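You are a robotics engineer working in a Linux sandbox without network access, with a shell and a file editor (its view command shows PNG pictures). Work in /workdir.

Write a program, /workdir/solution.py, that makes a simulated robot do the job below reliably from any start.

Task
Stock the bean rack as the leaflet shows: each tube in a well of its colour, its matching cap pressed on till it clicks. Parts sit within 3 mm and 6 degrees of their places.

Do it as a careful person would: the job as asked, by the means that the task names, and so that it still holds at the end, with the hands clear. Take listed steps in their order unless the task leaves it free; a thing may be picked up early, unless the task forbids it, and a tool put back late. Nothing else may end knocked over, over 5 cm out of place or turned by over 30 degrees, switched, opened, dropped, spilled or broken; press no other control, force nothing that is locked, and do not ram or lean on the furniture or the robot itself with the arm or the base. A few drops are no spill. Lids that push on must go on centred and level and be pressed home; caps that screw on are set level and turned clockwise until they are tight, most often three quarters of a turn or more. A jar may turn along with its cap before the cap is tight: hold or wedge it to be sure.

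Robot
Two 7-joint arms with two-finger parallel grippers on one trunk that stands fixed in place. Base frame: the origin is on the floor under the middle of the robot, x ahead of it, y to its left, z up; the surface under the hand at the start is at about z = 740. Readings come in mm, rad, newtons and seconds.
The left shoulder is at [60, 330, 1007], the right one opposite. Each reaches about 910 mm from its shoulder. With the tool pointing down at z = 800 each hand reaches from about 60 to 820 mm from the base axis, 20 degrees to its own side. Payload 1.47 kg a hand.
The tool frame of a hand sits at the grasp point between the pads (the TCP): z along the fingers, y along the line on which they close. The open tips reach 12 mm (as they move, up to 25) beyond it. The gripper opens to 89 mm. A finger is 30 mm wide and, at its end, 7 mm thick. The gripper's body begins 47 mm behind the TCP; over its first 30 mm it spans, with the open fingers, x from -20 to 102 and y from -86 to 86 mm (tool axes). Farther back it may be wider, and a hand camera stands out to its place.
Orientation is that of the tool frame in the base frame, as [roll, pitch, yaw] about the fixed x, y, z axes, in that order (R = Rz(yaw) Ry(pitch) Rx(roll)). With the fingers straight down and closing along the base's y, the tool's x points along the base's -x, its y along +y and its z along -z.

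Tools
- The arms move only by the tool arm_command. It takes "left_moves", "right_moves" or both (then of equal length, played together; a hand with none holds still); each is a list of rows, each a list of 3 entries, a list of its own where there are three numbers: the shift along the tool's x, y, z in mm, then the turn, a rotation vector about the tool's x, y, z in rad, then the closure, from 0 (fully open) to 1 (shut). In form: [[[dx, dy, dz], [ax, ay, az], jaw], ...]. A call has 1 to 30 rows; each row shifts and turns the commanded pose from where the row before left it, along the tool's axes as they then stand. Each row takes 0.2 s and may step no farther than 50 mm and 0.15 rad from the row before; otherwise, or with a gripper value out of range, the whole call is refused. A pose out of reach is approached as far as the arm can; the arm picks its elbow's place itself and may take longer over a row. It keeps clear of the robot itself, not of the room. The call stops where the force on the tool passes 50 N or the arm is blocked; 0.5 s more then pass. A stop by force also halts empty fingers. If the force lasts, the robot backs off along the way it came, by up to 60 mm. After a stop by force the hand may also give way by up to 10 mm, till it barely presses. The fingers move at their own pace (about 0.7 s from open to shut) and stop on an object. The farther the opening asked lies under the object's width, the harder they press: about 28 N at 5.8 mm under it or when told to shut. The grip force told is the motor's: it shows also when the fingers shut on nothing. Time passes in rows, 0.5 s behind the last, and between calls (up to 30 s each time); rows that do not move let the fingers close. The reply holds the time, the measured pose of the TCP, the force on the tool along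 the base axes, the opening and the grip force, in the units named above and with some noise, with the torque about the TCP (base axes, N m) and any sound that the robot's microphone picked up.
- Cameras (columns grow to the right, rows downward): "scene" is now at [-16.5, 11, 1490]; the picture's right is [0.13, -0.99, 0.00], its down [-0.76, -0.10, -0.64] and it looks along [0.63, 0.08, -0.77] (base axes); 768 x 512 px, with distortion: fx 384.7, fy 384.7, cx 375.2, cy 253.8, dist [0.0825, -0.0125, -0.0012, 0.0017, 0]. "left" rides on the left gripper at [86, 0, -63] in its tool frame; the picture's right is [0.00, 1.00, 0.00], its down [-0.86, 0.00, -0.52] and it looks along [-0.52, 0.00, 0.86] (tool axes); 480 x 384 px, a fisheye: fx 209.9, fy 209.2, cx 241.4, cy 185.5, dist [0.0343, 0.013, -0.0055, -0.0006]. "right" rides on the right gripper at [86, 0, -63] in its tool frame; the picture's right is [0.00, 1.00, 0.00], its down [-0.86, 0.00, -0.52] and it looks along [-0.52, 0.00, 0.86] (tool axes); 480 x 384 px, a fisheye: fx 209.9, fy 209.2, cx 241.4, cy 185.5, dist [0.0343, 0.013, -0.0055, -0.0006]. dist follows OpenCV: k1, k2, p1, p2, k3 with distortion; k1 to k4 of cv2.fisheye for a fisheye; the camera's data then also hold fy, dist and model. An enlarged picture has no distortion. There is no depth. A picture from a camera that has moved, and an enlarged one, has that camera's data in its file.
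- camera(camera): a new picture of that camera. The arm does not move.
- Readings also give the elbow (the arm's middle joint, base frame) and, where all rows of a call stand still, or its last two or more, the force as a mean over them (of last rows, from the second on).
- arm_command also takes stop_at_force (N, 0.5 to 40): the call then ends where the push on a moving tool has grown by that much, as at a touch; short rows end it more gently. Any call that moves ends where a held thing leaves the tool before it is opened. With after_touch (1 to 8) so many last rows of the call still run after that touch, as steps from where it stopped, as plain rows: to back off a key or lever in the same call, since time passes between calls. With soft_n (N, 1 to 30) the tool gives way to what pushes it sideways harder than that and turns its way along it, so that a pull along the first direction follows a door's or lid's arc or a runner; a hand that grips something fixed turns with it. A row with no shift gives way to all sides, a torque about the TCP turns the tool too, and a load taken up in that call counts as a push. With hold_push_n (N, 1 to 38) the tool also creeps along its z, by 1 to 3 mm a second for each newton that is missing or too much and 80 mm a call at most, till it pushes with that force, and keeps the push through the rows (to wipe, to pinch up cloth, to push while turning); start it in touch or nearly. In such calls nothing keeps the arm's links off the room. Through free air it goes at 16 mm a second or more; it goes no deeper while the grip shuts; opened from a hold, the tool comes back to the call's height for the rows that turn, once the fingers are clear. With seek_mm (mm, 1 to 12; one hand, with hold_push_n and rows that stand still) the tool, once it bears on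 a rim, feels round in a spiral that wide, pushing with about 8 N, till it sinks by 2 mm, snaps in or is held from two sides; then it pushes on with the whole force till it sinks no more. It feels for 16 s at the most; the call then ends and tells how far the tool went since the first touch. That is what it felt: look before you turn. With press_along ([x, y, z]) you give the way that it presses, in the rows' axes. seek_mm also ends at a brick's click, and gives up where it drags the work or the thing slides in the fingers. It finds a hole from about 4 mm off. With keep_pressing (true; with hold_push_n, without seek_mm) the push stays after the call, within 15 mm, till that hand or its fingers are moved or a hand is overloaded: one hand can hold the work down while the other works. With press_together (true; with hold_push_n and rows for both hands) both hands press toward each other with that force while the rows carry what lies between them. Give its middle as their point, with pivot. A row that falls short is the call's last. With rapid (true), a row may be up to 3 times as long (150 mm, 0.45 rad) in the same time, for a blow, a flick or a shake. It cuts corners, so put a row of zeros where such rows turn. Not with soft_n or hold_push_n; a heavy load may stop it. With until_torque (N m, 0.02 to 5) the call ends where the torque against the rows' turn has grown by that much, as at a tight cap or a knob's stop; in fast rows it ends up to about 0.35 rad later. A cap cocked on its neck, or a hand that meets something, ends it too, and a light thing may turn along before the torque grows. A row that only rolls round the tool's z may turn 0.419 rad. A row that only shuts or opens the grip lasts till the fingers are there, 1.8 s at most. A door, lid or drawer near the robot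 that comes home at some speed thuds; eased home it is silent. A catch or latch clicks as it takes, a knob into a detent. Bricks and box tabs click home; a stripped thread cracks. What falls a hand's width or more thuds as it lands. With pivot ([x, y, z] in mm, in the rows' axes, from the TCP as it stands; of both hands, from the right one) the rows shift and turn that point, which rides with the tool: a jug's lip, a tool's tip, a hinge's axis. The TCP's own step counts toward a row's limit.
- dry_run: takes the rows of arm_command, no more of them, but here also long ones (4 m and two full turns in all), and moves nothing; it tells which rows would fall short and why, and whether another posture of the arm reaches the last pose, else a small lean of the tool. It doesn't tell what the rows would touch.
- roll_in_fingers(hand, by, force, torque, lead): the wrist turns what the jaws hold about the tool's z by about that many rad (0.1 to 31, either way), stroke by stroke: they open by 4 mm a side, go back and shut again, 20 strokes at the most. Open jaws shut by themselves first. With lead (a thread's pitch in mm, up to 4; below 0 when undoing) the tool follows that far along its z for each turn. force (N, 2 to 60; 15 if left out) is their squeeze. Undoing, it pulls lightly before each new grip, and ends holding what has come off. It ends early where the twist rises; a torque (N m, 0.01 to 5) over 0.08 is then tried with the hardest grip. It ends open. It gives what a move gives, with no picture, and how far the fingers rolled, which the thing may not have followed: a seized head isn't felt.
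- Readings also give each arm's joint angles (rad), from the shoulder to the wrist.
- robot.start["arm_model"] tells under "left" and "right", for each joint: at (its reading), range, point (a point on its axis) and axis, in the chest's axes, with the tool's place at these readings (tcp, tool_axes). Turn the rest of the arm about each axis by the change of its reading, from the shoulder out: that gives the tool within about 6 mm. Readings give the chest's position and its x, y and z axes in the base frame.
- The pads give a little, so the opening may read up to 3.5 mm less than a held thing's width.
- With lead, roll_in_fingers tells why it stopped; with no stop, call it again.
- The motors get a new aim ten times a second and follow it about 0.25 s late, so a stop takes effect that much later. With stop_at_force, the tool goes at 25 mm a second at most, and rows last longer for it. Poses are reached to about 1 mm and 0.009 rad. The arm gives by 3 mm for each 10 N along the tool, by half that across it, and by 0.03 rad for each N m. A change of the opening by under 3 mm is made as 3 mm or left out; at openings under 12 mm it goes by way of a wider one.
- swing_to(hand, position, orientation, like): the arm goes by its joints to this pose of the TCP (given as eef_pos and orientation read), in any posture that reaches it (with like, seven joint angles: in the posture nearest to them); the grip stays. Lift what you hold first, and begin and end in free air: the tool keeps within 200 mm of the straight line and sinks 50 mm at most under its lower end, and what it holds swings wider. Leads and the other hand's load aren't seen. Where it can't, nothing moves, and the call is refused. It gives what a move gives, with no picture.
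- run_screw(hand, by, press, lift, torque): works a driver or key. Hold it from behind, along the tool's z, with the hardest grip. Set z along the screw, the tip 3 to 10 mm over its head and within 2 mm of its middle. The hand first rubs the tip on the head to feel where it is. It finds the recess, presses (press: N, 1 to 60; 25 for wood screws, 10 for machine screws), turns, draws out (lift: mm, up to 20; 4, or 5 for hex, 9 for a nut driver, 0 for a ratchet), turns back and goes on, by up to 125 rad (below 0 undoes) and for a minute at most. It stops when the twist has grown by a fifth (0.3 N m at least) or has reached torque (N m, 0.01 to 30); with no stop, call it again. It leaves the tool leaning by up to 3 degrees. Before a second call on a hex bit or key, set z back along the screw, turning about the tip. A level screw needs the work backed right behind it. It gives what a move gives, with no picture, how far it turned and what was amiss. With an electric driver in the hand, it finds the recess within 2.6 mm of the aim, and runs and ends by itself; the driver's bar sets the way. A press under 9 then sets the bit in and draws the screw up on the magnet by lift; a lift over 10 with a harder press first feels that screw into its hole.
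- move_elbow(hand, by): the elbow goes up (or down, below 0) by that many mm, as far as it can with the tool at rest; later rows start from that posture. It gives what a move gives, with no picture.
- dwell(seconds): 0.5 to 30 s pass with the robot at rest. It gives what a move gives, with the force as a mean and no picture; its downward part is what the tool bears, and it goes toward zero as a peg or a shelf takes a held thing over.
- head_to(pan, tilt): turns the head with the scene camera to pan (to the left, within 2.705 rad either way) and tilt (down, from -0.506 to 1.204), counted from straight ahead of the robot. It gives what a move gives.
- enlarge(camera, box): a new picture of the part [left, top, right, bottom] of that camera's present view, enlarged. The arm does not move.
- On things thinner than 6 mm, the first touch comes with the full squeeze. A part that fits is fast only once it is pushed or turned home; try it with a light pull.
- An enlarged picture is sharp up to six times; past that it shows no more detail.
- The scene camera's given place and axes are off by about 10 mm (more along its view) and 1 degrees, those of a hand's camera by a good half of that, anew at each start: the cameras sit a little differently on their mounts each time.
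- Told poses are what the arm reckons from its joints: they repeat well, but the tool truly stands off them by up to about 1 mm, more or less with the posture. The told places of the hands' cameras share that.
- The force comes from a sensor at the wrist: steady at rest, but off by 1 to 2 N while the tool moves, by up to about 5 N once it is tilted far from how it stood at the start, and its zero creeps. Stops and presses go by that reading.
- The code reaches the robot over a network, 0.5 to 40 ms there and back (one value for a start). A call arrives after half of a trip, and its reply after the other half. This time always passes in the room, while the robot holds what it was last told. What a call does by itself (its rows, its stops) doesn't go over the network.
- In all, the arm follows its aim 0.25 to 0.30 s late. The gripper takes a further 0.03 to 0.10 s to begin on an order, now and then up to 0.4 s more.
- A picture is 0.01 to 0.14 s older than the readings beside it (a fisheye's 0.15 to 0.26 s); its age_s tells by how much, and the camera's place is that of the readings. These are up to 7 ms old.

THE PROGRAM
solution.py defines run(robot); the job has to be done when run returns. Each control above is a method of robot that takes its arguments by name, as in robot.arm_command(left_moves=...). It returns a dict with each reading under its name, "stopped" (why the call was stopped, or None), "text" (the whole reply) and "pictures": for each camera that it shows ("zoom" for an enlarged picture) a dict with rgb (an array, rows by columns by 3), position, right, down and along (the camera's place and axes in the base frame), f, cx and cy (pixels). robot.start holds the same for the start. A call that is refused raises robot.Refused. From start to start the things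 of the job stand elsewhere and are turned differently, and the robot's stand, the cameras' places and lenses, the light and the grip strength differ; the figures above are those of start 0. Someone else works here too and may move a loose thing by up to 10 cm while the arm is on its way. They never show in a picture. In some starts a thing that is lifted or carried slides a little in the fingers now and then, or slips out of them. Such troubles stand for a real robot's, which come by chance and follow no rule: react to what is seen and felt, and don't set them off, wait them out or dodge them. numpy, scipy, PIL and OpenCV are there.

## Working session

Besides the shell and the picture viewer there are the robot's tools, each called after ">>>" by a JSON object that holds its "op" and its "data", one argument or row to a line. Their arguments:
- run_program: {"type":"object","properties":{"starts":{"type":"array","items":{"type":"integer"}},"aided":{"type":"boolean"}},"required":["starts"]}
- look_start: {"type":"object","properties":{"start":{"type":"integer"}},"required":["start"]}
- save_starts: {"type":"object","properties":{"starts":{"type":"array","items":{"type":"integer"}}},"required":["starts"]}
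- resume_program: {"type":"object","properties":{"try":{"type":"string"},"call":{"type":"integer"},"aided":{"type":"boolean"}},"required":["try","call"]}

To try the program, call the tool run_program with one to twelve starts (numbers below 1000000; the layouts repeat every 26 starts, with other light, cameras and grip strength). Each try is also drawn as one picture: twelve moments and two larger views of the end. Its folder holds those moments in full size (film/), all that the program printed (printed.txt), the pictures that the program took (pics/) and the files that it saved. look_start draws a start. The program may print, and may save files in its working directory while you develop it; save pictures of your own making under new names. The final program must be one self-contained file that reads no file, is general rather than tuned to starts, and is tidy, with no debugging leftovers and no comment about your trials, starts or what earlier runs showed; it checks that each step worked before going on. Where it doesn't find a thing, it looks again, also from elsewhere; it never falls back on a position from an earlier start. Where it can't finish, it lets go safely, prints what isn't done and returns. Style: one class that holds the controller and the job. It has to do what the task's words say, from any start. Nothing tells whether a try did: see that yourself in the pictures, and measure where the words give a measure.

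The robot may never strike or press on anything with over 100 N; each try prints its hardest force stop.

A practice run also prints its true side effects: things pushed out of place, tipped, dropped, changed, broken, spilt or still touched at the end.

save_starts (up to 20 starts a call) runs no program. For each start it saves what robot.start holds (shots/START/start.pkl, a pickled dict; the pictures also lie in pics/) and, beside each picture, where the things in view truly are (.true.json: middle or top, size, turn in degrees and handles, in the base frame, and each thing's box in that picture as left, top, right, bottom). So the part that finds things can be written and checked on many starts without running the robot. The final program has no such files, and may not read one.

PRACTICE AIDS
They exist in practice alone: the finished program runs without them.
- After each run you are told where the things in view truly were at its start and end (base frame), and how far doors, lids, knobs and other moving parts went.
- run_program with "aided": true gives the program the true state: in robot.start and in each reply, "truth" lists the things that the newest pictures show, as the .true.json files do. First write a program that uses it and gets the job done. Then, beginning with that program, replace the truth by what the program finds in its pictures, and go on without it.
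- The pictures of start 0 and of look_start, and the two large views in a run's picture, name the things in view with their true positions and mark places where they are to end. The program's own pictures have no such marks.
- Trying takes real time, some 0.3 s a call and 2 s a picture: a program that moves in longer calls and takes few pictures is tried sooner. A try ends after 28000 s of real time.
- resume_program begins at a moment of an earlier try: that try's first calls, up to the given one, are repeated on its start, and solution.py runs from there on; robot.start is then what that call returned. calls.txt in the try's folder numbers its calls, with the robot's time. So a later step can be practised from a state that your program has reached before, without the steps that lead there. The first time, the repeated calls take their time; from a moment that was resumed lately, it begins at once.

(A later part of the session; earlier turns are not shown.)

>>> {"op": "run_program", "data": {
  "starts": [78,80,83,86,88,90],
  "aided": true
}}

```text
start 78: the program ran to its end; ended at 3663 s after 2810 calls; force stops 0; side effects: cellar tube1 broken; picture: runs/040_start78/film.png
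truly, at the start (base frame, mm): tube rack middle [549.0, 35.0, 763.0], turned 172.0 degrees; bean tube middle [760.0, 223.0, 785.0], turned -68.0 degrees; bean tube middle [729.0, 490.0, 755.0], turned -5.0 degrees; bean tube middle [499.0, 227.0, 799.0], turned -24.0 degrees; bean tube middle [661.0, 413.0, 799.0], turned -13.0 degrees; bean tube middle [431.0, 423.0, 755.0], turned -96.0 degrees; bean tube middle [563.0, 158.0, 755.0], turned -2.0 degrees; bean tube middle [714.0, 290.0, 799.0], turned -14.0 degrees; dosing funnel middle [586.0, -263.0, 773.0], turned -23.0 degrees; bean mister middle [432.0, 351.0, 755.0], turned 84.0 degrees; tube cap middle [513.0, -180.0, 758.0], turned -159.0 degrees; tube cap middle [573.0, -193.0, 758.0], turned 180.0 degrees; tube cap middle [609.0, -376.0, 756.0], turned 96.0 degrees; tube cap middle [540.0, -332.0, 758.0], turned -90.0 degrees; tube cap middle [680.0, -332.0, 758.0], turned -90.0 degrees; tube cap middle [693.0, -205.0, 758.0], turned 88.0 degrees
truly, at the end (base frame, mm): tube rack middle [549.0, 35.0, 763.0], turned 172.0 degrees; bean tube middle [625.0, -4.0, 817.0], turned 153.0 degrees; bean tube middle [-8293.0, 3164.0, -59964.0], turned -145.0 degrees; bean tube middle [606.0, 54.0, 799.0], turned 128.0 degrees; bean tube middle [552.0, 63.0, 799.0], turned -139.0 degrees; bean tube middle [518.0, 11.0, 817.0], turned -118.0 degrees; bean tube middle [464.0, 20.0, 817.0], turned -37.0 degrees; bean tube middle [571.0, 4.0, 817.0], turned -126.0 degrees; dosing funnel middle [446.0, 78.0, 773.0], turned 113.0 degrees; bean mister middle [659.0, 47.0, 796.0], turned -153.0 degrees; tube cap middle [464.0, 20.0, 862.0], turned 49.0 degrees; tube cap middle [571.0, 4.0, 862.0], turned -90.0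 degrees; tube cap middle [518.0, 11.0, 862.0], turned -121.0 degrees; tube cap middle [625.0, -4.0, 862.0], turned 17.0 degrees; tube cap middle [606.0, 54.0, 844.0], turned -47.0 degrees; tube cap middle [552.0, 63.0, 844.0], turned -51.0 degrees

start 80: the program ran to its end; ended at 2670 s after 2082 calls; force stops 0; side effects: none; picture: runs/040_start80/film.png
truly, at the start (base frame, mm): tube rack middle [544.0, 14.0, 763.0], turned 161.0 degrees; bean tube middle [635.0, 206.0, 799.0], turned -135.0 degrees; bean tube middle [783.0, 304.0, 755.0], turned 90.0 degrees; bean tube middle [732.0, 431.0, 789.0], turned 72.0 degrees; bean tube middle [574.0, 210.0, 799.0], turned -94.0 degrees; bean tube middle [517.0, 306.0, 799.0], turned -172.0 degrees; bean tube middle [598.0, 488.0, 755.0], turned -1.0 degrees; bean tube middle [639.0, 265.0, 799.0], turned 19.0 degrees; dosing funnel middle [442.0, -258.0, 763.0], turned -149.0 degrees; bean mister middle [511.0, 480.0, 755.0], turned 179.0 degrees; tube cap middle [679.0, -265.0, 758.0], turned -88.0 degrees; tube cap middle [509.0, -158.0, 756.0], turned 81.0 degrees; tube cap middle [665.0, -328.0, 758.0], turned -94.0 degrees; tube cap middle [542.0, -342.0, 758.0], turned -88.0 degrees; tube cap middle [730.0, -347.0, 755.0], turned -112.0 degrees; tube cap middle [667.0, -179.0, 758.0], turned -112.0 degrees
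truly, at the end (base frame, mm): tube rack middle [544.0, 14.0, 763.0], turned 160.0 degrees; bean tube middle [611.0, -39.0, 817.0], turned 117.0 degrees; bean tube middle [291.0, 100.0, 755.0], turned -121.0 degrees; bean tube middle [510.0, -3.0, 817.0], turned 70.0 degrees; bean tube middle [553.0, 41.0, 799.0], turned 90.0 degrees; bean tube middle [605.0, 23.0, 799.0], turned -101.0 degrees; bean tube middle [459.0, 15.0, 817.0], turned -59.0 degrees; bean tube middle [560.0, -22.0, 817.0], turned -12.0 degrees; dosing funnel middle [452.0, 76.0, 773.0], turned -102.0 degrees; bean mister middle [655.0, 4.0, 796.0], turned -14.0 degrees; tube cap middle [459.0, 15.0, 862.0], turned 75.0 degrees; tube cap middle [508.0, -158.0, 756.0], turned 81.0 degrees; tube cap middle [605.0, 23.0, 844.0], turned -61.0 degrees; tube cap middle [611.0, -39.0, 862.0], turned 106.0 degrees; tube cap middle [510.0, -3.0, 862.0], turned 139.0 degrees; tube cap middle [553.0, 41.0, 844.0], turned -152.0 degrees

start 83: the program ran to its end; ended at 2084 s after 1702 calls; force stops 0; side effects: none; picture: runs/040_start83/film.png
truly, at the start (base frame, mm): tube rack middle [656.0, -51.0, 763.0], turned -167.0 degrees; bean tube middle [546.0, 425.0, 755.0], turned -178.0 degrees; bean tube middle [710.0, 326.0, 799.0], turned -89.0 degrees; bean tube middle [557.0, 239.0, 799.0], turned 169.0 degrees; bean tube middle [750.0, 184.0, 799.0], turned 101.0 degrees; bean tube middle [644.0, 181.0, 799.0], turned -89.0 degrees; bean tube middle [622.0, 433.0, 755.0], turned 3.0 degrees; bean tube middle [712.0, 432.0, 755.0], turned 1.0 degrees; dosing funnel middle [555.0, -282.0, 773.0], turned -26.0 degrees; bean mister middle [554.0, 92.0, 755.0], turned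 2.0 degrees; tube cap middle [730.0, -313.0, 758.0], turned 79.0 degrees; tube cap middle [552.0, -206.0, 758.0], turned 139.0 degrees; tube cap middle [671.0, -407.0, 758.0], turned -144.0 degrees; tube cap middle [548.0, -400.0, 758.0], turned 114.0 degrees; tube cap middle [749.0, -377.0, 758.0], turned 48.0 degrees; tube cap middle [722.0, -242.0, 758.0], turned -94.0 degrees
truly, at the end (base frame, mm): tube rack middle [656.0, -51.0, 763.0], turned -167.0 degrees; bean tube middle [584.0, -96.0, 817.0], turned -109.0 degrees; bean tube middle [689.0, -72.0, 817.0], turned -120.0 degrees; bean tube middle [637.0, -84.0, 817.0], turned -175.0 degrees; bean tube middle [742.0, -59.0, 817.0], turned 83.0 degrees; bean tube middle [703.0, -11.0, 799.0], turned -97.0 degrees; bean tube middle [650.0, -24.0, 799.0], turned -177.0 degrees; bean tube middle [598.0, -35.0, 799.0], turned -120.0 degrees; dosing funnel middle [545.0, -47.0, 773.0], turned -71.0 degrees; bean mister middle [756.0, 0.0, 796.0], turned -178.0 degrees; tube cap middle [650.0, -24.0, 844.0], turned 108.0 degrees; tube cap middle [689.0, -72.0, 862.0], turned -178.0 degrees; tube cap middle [637.0, -84.0, 862.0], turned -75.0 degrees; tube cap middle [742.0, -59.0, 862.0], turned 144.0 degrees; tube cap middle [703.0, -11.0, 844.0], turned 158.0 degrees; tube cap middle [584.0, -96.0, 862.0], turned -132.0 degrees

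start 86: the program ran to its end; ended at 3385 s after 2557 calls; force stops 0; side effects: none; picture: runs/040_start86/film.png
truly, at the start (base frame, mm): tube rack middle [600.0, -17.0, 763.0], turned 92.0 degrees; bean tube middle [612.0, 157.0, 799.0], turned 111.0 degrees; bean tube middle [758.0, 437.0, 755.0], turned -1.0 degrees; bean tube middle [632.0, 284.0, 799.0], turned -47.0 degrees; bean tube middle [840.0, 309.0, 755.0], turned 90.0 degrees; bean tube middle [478.0, 304.0, 755.0], turned 90.0 degrees; bean tube middle [637.0, 431.0, 755.0], turned 0.0 degrees; bean tube middle [474.0, 395.0, 755.0], turned -113.0 degrees; dosing funnel middle [493.0, -307.0, 763.0], turned 116.0 degrees; bean mister middle [560.0, 232.0, 796.0], turned 148.0 degrees; tube cap middle [585.0, -193.0, 755.0], turned 22.0 degrees; tube cap middle [756.0, -354.0, 758.0], turned 82.0 degrees; tube cap middle [677.0, -424.0, 755.0], turned 171.0 degrees; tube cap middle [673.0, -356.0, 758.0], turned 169.0 degrees; tube cap middle [742.0, -421.0, 755.0], turned -116.0 degrees; tube cap middle [771.0, -194.0, 754.0], turned -153.0 degrees
truly, at the end (base frame, mm): tube rack middle [600.0, -17.0, 763.0], turned 92.0 degrees; bean tube middle [575.0, -99.0, 817.0], turned 41.0 degrees; bean tube middle [627.0, 38.0, 799.0], turned 74.0 degrees; bean tube middle [572.0, 10.0, 817.0], turned -107.0 degrees; bean tube middle [628.0, -16.0, 799.0], turned 176.0 degrees; bean tube middle [630.0, -70.0, 799.0], turned 146.0 degrees; bean tube middle [570.0, 64.0, 817.0], turned 145.0 degrees; bean tube middle [573.0, -44.0, 817.0], turned -76.0 degrees; dosing funnel middle [625.0, 92.0, 773.0], turned -173.0 degrees; bean mister middle [631.0, -124.0,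 796.0], turned -173.0 degrees; tube cap middle [628.0, -16.0, 844.0], turned 101.0 degrees; tube cap middle [573.0, -44.0, 862.0], turned 142.0 degrees; tube cap middle [630.0, -70.0, 844.0], turned -130.0 degrees; tube cap middle [575.0, -99.0, 862.0], turned 139.0 degrees; tube cap middle [572.0, 10.0, 862.0], turned 99.0 degrees; tube cap middle [570.0, 64.0, 862.0], turned -81.0 degrees

start 88: the program ran to its end; ended at 2279 s after 1869 calls; force stops 0; side effects: none; picture: runs/040_start88/film.png
truly, at the start (base frame, mm): tube rack middle [610.0, 25.0, 763.0], turned -90.0 degrees; bean tube middle [433.0, 372.0, 755.0], turned 85.0 degrees; bean tube middle [784.0, 445.0, 755.0], turned 96.0 degrees; bean tube middle [549.0, 215.0, 799.0], turned -10.0 degrees; bean tube middle [615.0, 175.0, 792.0], turned -174.0 degrees; bean tube middle [771.0, 210.0, 780.0], turned 13.0 degrees; bean tube middle [647.0, 338.0, 799.0], turned -142.0 degrees; bean tube middle [508.0, 364.0, 799.0], turned 99.0 degrees; dosing funnel middle [522.0, -261.0, 773.0], turned -130.0 degrees; bean mister middle [538.0, 260.0, 796.0], turned -90.0 degrees; tube cap middle [555.0, -156.0, 758.0], turned 54.0 degrees; tube cap middle [617.0, -257.0, 758.0], turned -111.0 degrees; tube cap middle [665.0, -377.0, 755.0], turned 50.0 degrees; tube cap middle [557.0, -362.0, 758.0], turned 70.0 degrees; tube cap middle [730.0, -362.0, 754.0], turned 136.0 degrees; tube cap middle [660.0, -171.0, 758.0], turned 57.0 degrees
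truly, at the end (base frame, mm): tube rack middle [610.0, 25.0, 763.0], turned -90.0 degrees; bean tube middle [582.0, 25.0, 799.0], turned -138.0 degrees; bean tube middle [583.0, -29.0, 799.0], turned 59.0 degrees; bean tube middle [638.0, -2.0, 817.0], turned -43.0 degrees; bean tube middle [638.0, 106.0, 817.0], turned -35.0 degrees; bean tube middle [582.0, 79.0, 799.0], turned 157.0 degrees; bean tube middle [638.0, -56.0, 817.0], turned -173.0 degrees; bean tube middle [638.0, 52.0, 817.0], turned 38.0 degrees; dosing funnel middle [583.0, -83.0, 773.0], turned -99.0 degrees; bean mister middle [582.0, 133.0, 796.0], turned -150.0 degrees; tube cap middle [582.0, 25.0, 844.0], turned -135.0 degrees; tube cap middle [583.0, -29.0, 844.0], turned -51.0 degrees; tube cap middle [582.0, 79.0, 844.0], turned -157.0 degrees; tube cap middle [638.0, 106.0, 862.0], turned 40.0 degrees; tube cap middle [638.0, -2.0, 862.0], turned -132.0 degrees; tube cap middle [638.0, -56.0, 862.0], turned 160.0 degrees

start 90: the program ran to its end; ended at 2725 s after 2139 calls; force stops 0; side effects: none; picture: runs/040_start90/film.png
truly, at the start (base frame, mm): tube rack middle [684.0, -11.0, 763.0], turned -166.0 degrees; bean tube middle [803.0, 128.0, 755.0], turned -1.0 degrees; bean tube middle [818.0, 483.0, 755.0], turned -1.0 degrees; bean tube middle [654.0, 349.0, 799.0], turned 158.0 degrees; bean tube middle [761.0, 269.0, 799.0], turned -49.0 degrees; bean tube middle [725.0, 415.0, 799.0], turned -50.0 degrees; bean tube middle [533.0, 336.0, 755.0], turned 89.0 degrees; bean tube middle [883.0, 346.0, 755.0], turned -89.0 degrees; dosing funnel middle [632.0, -269.0, 773.0], turned 137.0 degrees; bean mister middle [607.0, 235.0, 796.0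], turned 114.0 degrees; tube cap middle [722.0, -259.0, 758.0], turned 44.0 degrees; tube cap middle [704.0, -157.0, 758.0], turned -124.0 degrees; tube cap middle [713.0, -381.0, 755.0], turned -16.0 degrees; tube cap middle [598.0, -361.0, 755.0], turned -104.0 degrees; tube cap middle [830.0, -347.0, 755.0], turned -114.0 degrees; tube cap middle [642.0, -141.0, 755.0], turned 57.0 degrees
truly, at the end (base frame, mm): tube rack middle [684.0, -11.0, 763.0], turned -166.0 degrees; bean tube middle [677.0, 16.0, 799.0], turned -61.0 degrees; bean tube middle [717.0, -32.0, 817.0], turned 136.0 degrees; bean tube middle [665.0, -45.0, 817.0], turned 156.0 degrees; bean tube middle [769.0, -19.0, 817.0], turned -66.0 degrees; bean tube middle [729.0, 29.0, 799.0], turned -97.0 degrees; bean tube middle [613.0, -58.0, 817.0], turned -4.0 degrees; bean tube middle [625.0, 3.0, 799.0], turned -169.0 degrees; dosing funnel middle [509.0, 64.0, 763.0], turned -130.0 degrees; bean mister middle [782.0, 41.0, 796.0], turned -176.0 degrees; tube cap middle [613.0, -58.0, 862.0], turned 59.0 degrees; tube cap middle [625.0, 3.0, 844.0], turned -94.0 degrees; tube cap middle [665.0, -45.0, 862.0], turned -84.0 degrees; tube cap middle [769.0, -19.0, 862.0], turned 60.0 degrees; tube cap middle [729.0, 29.0, 844.0], turned -32.0 degrees; tube cap middle [677.0, 16.0, 844.0], turned -142.0 degrees
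```

```bash
cd /workdir/runs; rm -rf 040*/pics; for d in 040*; do echo "== $d"; grep -E "DROP|FAIL|RESULT.*(False|setbacks [2-9])|END|Traceback" $d/out.txt | grep -v "on purpose" | cut -c1-130; done
```

```text
== 040_start78
 127  129.7 DROP red tube [659.64 411.04 796.53] at rack [ -55.1  -388.24   56.53]
 273  314.4 FAIL tube 3 the red tube slipped out of the fingers
 370  447.8 DROP red tube [428.85 -88.26 780.13] at rack [100.21 139.4   40.13]
 458  550.4 RESULT tube 3 True setbacks 2
 488  586.7 DROP blue tube [666.17 216.12 796.6 ] at rack [ -88.99 -197.25   56.6 ]
 675  819.3 DROP green tube [501.24 219.16 794.26] at rack [  73.41 -175.08   54.26]
 850 1052.0 FAIL cap 0 the red cap slipped out of the fingers
 974 1208.0 DROP red cap [ 501.92 -145.1   799.6 ] at rack [ 18.51 185.7   59.6 ]
1111 1378.7 DROP blue cap [570.95   2.98 907.94] at rack [-26.49  28.28 167.94]
1271 1579.8 DROP green cap [442.5 -81.2 819.1] at rack [ 87.09 131.47  79.1 ]
1430 1791.4 DROP green tube [370.95   0.21 815.01] at rack [170.25  60.79  75.01]
1673 2123.7 DROP blue tube [634.21 412.02 811.9 ] at rack [ -27.96 -385.73   71.9 ]
1759 2229.4 FAIL tube 7 no blue tube in view
1847 2340.3 FAIL tube 7 no blue tube in view
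1933 2445.5 FAIL tube 7 no blue tube in view
1933 2445.5 RESULT tube 7 False setbacks 3
2027 2565.1 DROP red cap [539.65 -69.25 894.81] at rack [ -6.7  104.17 154.81]
2305 2961.7 DROP mister [ 449.32 -109.17  881.09] at rack [ 76.8  157.16 141.09]
2482 3237.3 FAIL mister 4 the mister slipped out of the fingers
2615 3401.9 RESULT mister 4 True setbacks 2
2644 3446.0 DROP funnel [ 585.64 -260.24  874.28] at rack [-79.93 286.33 134.28]
2810 3662.6 END
== 040_start80
 128  135.8 DROP red tube [613.1  -32.28 821.6 ] at rack [-79.7   21.25  81.6 ]
 238  280.3 DROP red tube [369.63  86.47 798.65] at rack [188.84 -11.28  58.65]
 433  515.0 DROP green tube [530.57 136.45 862.09] at rack [  53.1  -110.8   122.09]
 548  654.4 DROP red cap [ 586.66 -106.48  898.48] at rack [-78.9  100.55 158.48]
 672  806.5 DROP red cap [453.22 -46.7  900.37] at rack [ 65.95  87.6  160.37]
 861 1028.2 DROP green cap [ 532.74 -125.35  866.76] at rack [-35.18 135.01 126.76]
 928 1138.2 FAIL cap 2 the green cap slipped out of the fingers
1055 1293.5 RESULT cap 2 True setbacks 2
1315 1646.0 DROP blue tube [387.05  41.84 835.67] at rack [158.26  25.09  95.67]
1367 1721.8 FAIL tube 7 no free way for the arm
1418 1797.0 FAIL tube 7 no free way for the arm
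1469 1870.1 FAIL tube 7 no free way for the arm
1469 1870.1 RESULT tube 7 False setbacks 3
1496 1906.1 DROP green cap [ 407.69 -128.53  813.3 ] at rack [ 82.47 180.13  73.3 ]
1589 2031.8 FAIL cap 5 the green cap slipped out of the fingers
1750 2240.8 RESULT cap 5 True setbacks 2
1778 2275.1 DROP red cap [426.26 -93.09 845.59] at rack [ 77.18 139.78 105.59]
1934 2488.1 DROP mister [389.64  46.7  825.87] at rack [157.82  20.87  85.87]
2067 2670.3 END
== 040_start83
 210  238.4 DROP red tube [441.84 -49.94 787.55] at rack [208.58 -48.12  47.55]
 524  594.0 DROP red cap [ 664.31 -212.54  817.08] at rack [ 28.15 160.05  77.08]
 717  806.6 DROP green cap [ 681.51 -286.57  822.96] at rack [ 29.41 235.67  82.96]
 844  958.4 DROP green tube [642.63 180.41 796.2 ] at rack [ -40.19 -226.95   56.2 ]
 960 1115.6 DROP red tube [459.53 115.99 786.45] at rack [ 154.6  -206.02   46.45]
1187 1412.5 FAIL cap 5 the green cap slipped out of the fingers
1505 1806.0 DROP mister [686.8   79.37 827.22] at rack [ -58.3  -119.62   87.22]
1702 2083.8 END
== 040_start86
 127  144.1 DROP red tube [561.78 166.29 810.39] at rack [183.8   32.78  70.39]
 277  335.1 DROP red tube [442.    24.72 786.35] at rack [ 45.1  156.17  46.35]
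 529  641.5 DROP red cap [ 482.13 -167.59  837.88] at rack [-147.43  122.49   97.88]
 689  834.1 DROP red cap [448.88   5.18 814.25] at rack [ 25.64 150.07  74.25]
 850 1033.5 DROP blue cap [ 601.3  -250.18  797.18] at rack [-233.26    5.41   57.18]
 974 1193.2 FAIL cap 2 the green cap slipped out of the fingers
1040 1288.4 DROP green cap [558.34  10.84 907.66] at rack [ 28.39  40.86 167.66]
1167 1455.9 RESULT cap 2 True setbacks 2
1196 1502.3 DROP green tube [469.34 136.55 795.84] at rack [157.04 126.51  55.84]
1408 1801.3 DROP red tube [485.56 -82.13 793.26] at rack [-62.13 115.52  53.26]
1554 2003.5 DROP blue tube [505.68 239.03 804.41] at rack [258.34  86.05  64.41]
1764 2308.5 DROP green cap [381.44  71.42 793.52] at rack [ 93.39 215.99  53.52]
2024 2661.8 DROP red cap [466.6  -26.13 824.36] at rack [ -5.82 133.24  84.36]
2120 2804.3 FAIL cap 6 the red cap slipped out of the fingers
2290 3024.9 RESULT cap 6 True setbacks 2
2557 3385.1 END
== 040_start88
 165  180.7 DROP red tube [449.41   1.64 783.63] at rack [  22.76 -161.36   43.63]
 427  479.8 DROP red cap [ 516.43 -147.68  803.97] at rack [172.56 -94.32  63.97]
 558  633.8 DROP red cap [ 666.55 -166.17  819.7 ] at rack [191.43  55.01  79.7 ]
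 687  785.2 DROP blue cap [ 460.76 -179.96  786.97] at rack [ 204.16 -149.87   46.97]
1020 1182.9 DROP red tube [509.22 282.36 889.5 ] at rack [-257.63 -100.08  149.5 ]
1165 1383.8 DROP blue tube [468.09 202.44 804.89] at rack [-176.22 -141.48   64.89]
1349 1623.1 DROP green cap [449.53  57.23 823.97] at rack [ -31.79 -160.28   83.97]
1482 1776.9 DROP red cap [392.04 -42.46 803.42] at rack [  65.16 -218.86   63.42]
1732 2104.1 DROP mister [564.83 215.56 832.68] at rack [-190.11  -44.75   92.68]
1869 2279.4 END
== 040_start90
 127  142.1 DROP red tube [679.87 119.39 829.3 ] at rack [ -28.03 -127.69   89.3 ]
 240  285.4 DROP red tube [583.43 284.85 871.58] at rack [  23.02 -312.21  131.58]
 422  530.7 DROP blue tube [462.27 -12.07 801.56] at rack [215.82 -53.38  61.56]
 483  613.1 FAIL tube 1 the blue tube slipped out of the fingers
 603  767.6 RESULT tube 1 True setbacks 2
 915 1124.8 DROP green cap [ 681.92 -386.76  788.03] at rack [ 95.06 362.52  48.03]
1092 1348.6 DROP red tube [633.6  192.39 868.83] at rack [  -2.35 -210.3   128.83]
1271 1596.9 DROP blue tube [506.24   5.   818.58] at rack [168.24 -59.86  78.58]
1451 1840.1 DROP green cap [592.46 106.73 829.6 ] at rack [  59.51 -137.24   89.6 ]
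1584 2008.3 DROP red cap [ 523.71 -133.64  852.59] at rack [186.15  77.93 112.59]
1893 2416.7 DROP funnel [506.5  -24.77 866.25] at rack [173.5  -33.16 126.25]
1978 2522.4 FAIL funnel 8 no funnel in view
2133 2722.3 FAIL funnel 8 no funnel in view
2133 2722.3 RESULT funnel 8 False setbacks 3
2134 2725.4 END
```

```bash
cd /workdir/dev && ls && wc -l src/* && python3 build.py final && cp ../solution.py final_v20.py && wc ../solution.py; cat build.py dump.py off.py; ls ../runs | tail -20; df -h /workdir
```

```text
base.py
build.py
cal.py
collect.py
collect2.py
collect3.py
collect4.py
debug.py
drops.py
drops2.py
dump.py
ed.py
exp1.py
exp2.py
exp_base.py
exp_slip.py
final_v18.py
final_v19.py
geo.py
gripview.py
help.py
maps_test.py
mon.sh
mont.py
o1.py
o2.py
off.py
only_ready.py
prof.py
res105.py
src
src_v12
src_v15
src_v17
src_v18
src_v19
t1.py
t10.py
t11.py
t12.py
t13.py
t14.py
t15.py
t16.py
t17.py
t18.py
t18a.py
t19.py
t2.py
t20.py
t21.py
t22.py
t23.py
t24.py
t25.py
t26.py
t27.py
t28.py
t29.py
t3.py
t30.py
t31.py
t32.py
t4.py
t40.py
t41.py
t42.py
t43.py
t44.py
t45.py
t5.py
t50.py
t51.py
t52.py
t53.py
t54.py
t55.py
t6.py
t7.py
t8.py
t9.py
v1.py
v10.py
v11.py
v12.py
v2.py
v3.py
v4.py
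v5.py
v6.py
v7.py
v8.py
v9.py
   194 src/00_head.py
   203 src/10_camera.py
   199 src/20_scene.py
   305 src/30_parts.py
   399 src/40_plan.py
   177 src/50_arm.py
   436 src/60_job.py
  1913 total
1914 lines
  1913  12679 111876 ../solution.py
import glob,sys
s=''.join(open(f).read() for f in sorted(glob.glob('/workdir/dev/src/*.py')))
if 'final' not in sys.argv: s+=open('/workdir/dev/debug.py').read()
for a in sys.argv[1:]:
    if a.endswith('.py'): s+='\n\n'+open(a).read()
import ast,collections
for c in ast.walk(ast.parse(s)):
    if isinstance(c,ast.ClassDef):
        d=[n for n,k in collections.Counter(f.name for f in c.body if isinstance(f,ast.FunctionDef)).items() if k>1]
        assert not d,d
compile(s,'solution','exec'); open('/workdir/solution.py','w').write(s); print(len(s.split('\n')),'lines')
from off import *
import os
def load(path):
    """job with the dumped state, and its views"""
    s=int(os.path.dirname(path).split('start')[-1])
    st=s if os.path.exists(f'/workdir/shots/{s}/start.pkl') else s%26
    J=job(st if os.path.exists(f'/workdir/shots/{st}/start.pkl') else 0)
    state,views=pickle.load(open(path,'rb'))
    J.__dict__.update(state)
    if J.bare_table is None:
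        fs=[f for f in sorted(glob.glob(os.path.dirname(path)+'/s*_survey.pkl')) if f<=path]
        if fs: J.bare_table=pickle.load(open(fs[-1],'rb'))[0]['bare_table']
    V=[]
    for v in views:
        rgb=cv2.imdecode(v['rgb'],1).astype(np.float32)/0.7
        rgb[(rgb==0).all(axis=2)&(cv2.erode((rgb.sum(axis=2)==0).astype(np.uint8),np.ones((3,3)))>0)]=np.nan
        V.append(Record(**dict(v,rgb=rgb,maps={})))
    return J,V
def files(run,tag): return sorted(glob.glob(f'/workdir/runs/{run}/s*_{tag}.pkl'))
def crop(J,v,im,pts,size=420):
    p=J.project(v,pts); lo=np.maximum(p.min(0),0).astype(int); hi=np.maximum(p.max(0),lo+10).astype(int)
    c=im[lo[1]:hi[1],lo[0]:hi[0]]
    if min(c.shape[:2])<4: return np.zeros((size,size,3),np.uint8)
    k=size/max(c.shape[:2]); return cv2.resize(c,None,fx=k,fy=k,interpolation=cv2.INTER_AREA if k<1 else cv2.INTER_CUBIC)
import sys, glob, pickle, json, time; sys.path.insert(0,'/workdir/dev')
src=''.join(open(f).read() for f in sorted(glob.glob('/workdir/dev/src/*.py')))
exec(compile(src,'src','exec'))
open('/tmp/src.py','w').write(src)
np.set_printoptions(precision=2,suppress=True,linewidth=170)
from mont import mont
def job(start):
    r=Record(start=pickle.load(open(f'/workdir/shots/{start}/start.pkl','rb')),Refused=ValueError)
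    return BeanRackStocker(r)
def truth(start):
    seen={}
    for c in ['scene','left','right']:
        for t in json.load(open(f'/workdir/shots/{start}/pics/000_{c}.true.json'))['things']: seen[(t['name'],tuple(t['centre']))]=t
    return list(seen.values())
def undist(p):
    K=np.array([[p['f'],0,p['cx']],[0,p['fy'],p['cy']],[0,0,1]])
    return dict(p,rgb=cv2.undistort(p['rgb'],K,p['dist']))
def show(v): return np.clip(np.nan_to_num(v.rgb),0,255).astype(np.uint8).copy()
DOT=0
def draw(J,v,im,part,col=(0,255,255)):
    for u in J.project(v,np.vstack([q[0] for q in J.outline(part,part.base,part.axis,J.eye(v))]))[::2]:
        if np.abs(u).max()<5000: cv2.circle(im,(int(round(u[0])),int(round(u[1]))),DOT,col,-1)
    a,b=J.project(v,np.array([part.base,part.base+part.axis*SHAPES[part.kind].height])).clip(-5000,5000).round().astype(int)
    cv2.line(im,tuple(a),tuple(b),col,1); cv2.circle(im,tuple(b),2,col,-1)
034_start107
034_start110
034_start111
034_start113
034_start115
035_start105
037_start105
038_start105
039_start105
039_start107
039_start110
039_start111
039_start113
039_start115
040_start78
040_start80
040_start83
040_start86
040_start88
040_start90
Filesystem      Size  Used Avail Use% Mounted on
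/dev/vda        252G  9.9G   72G  13% /
```

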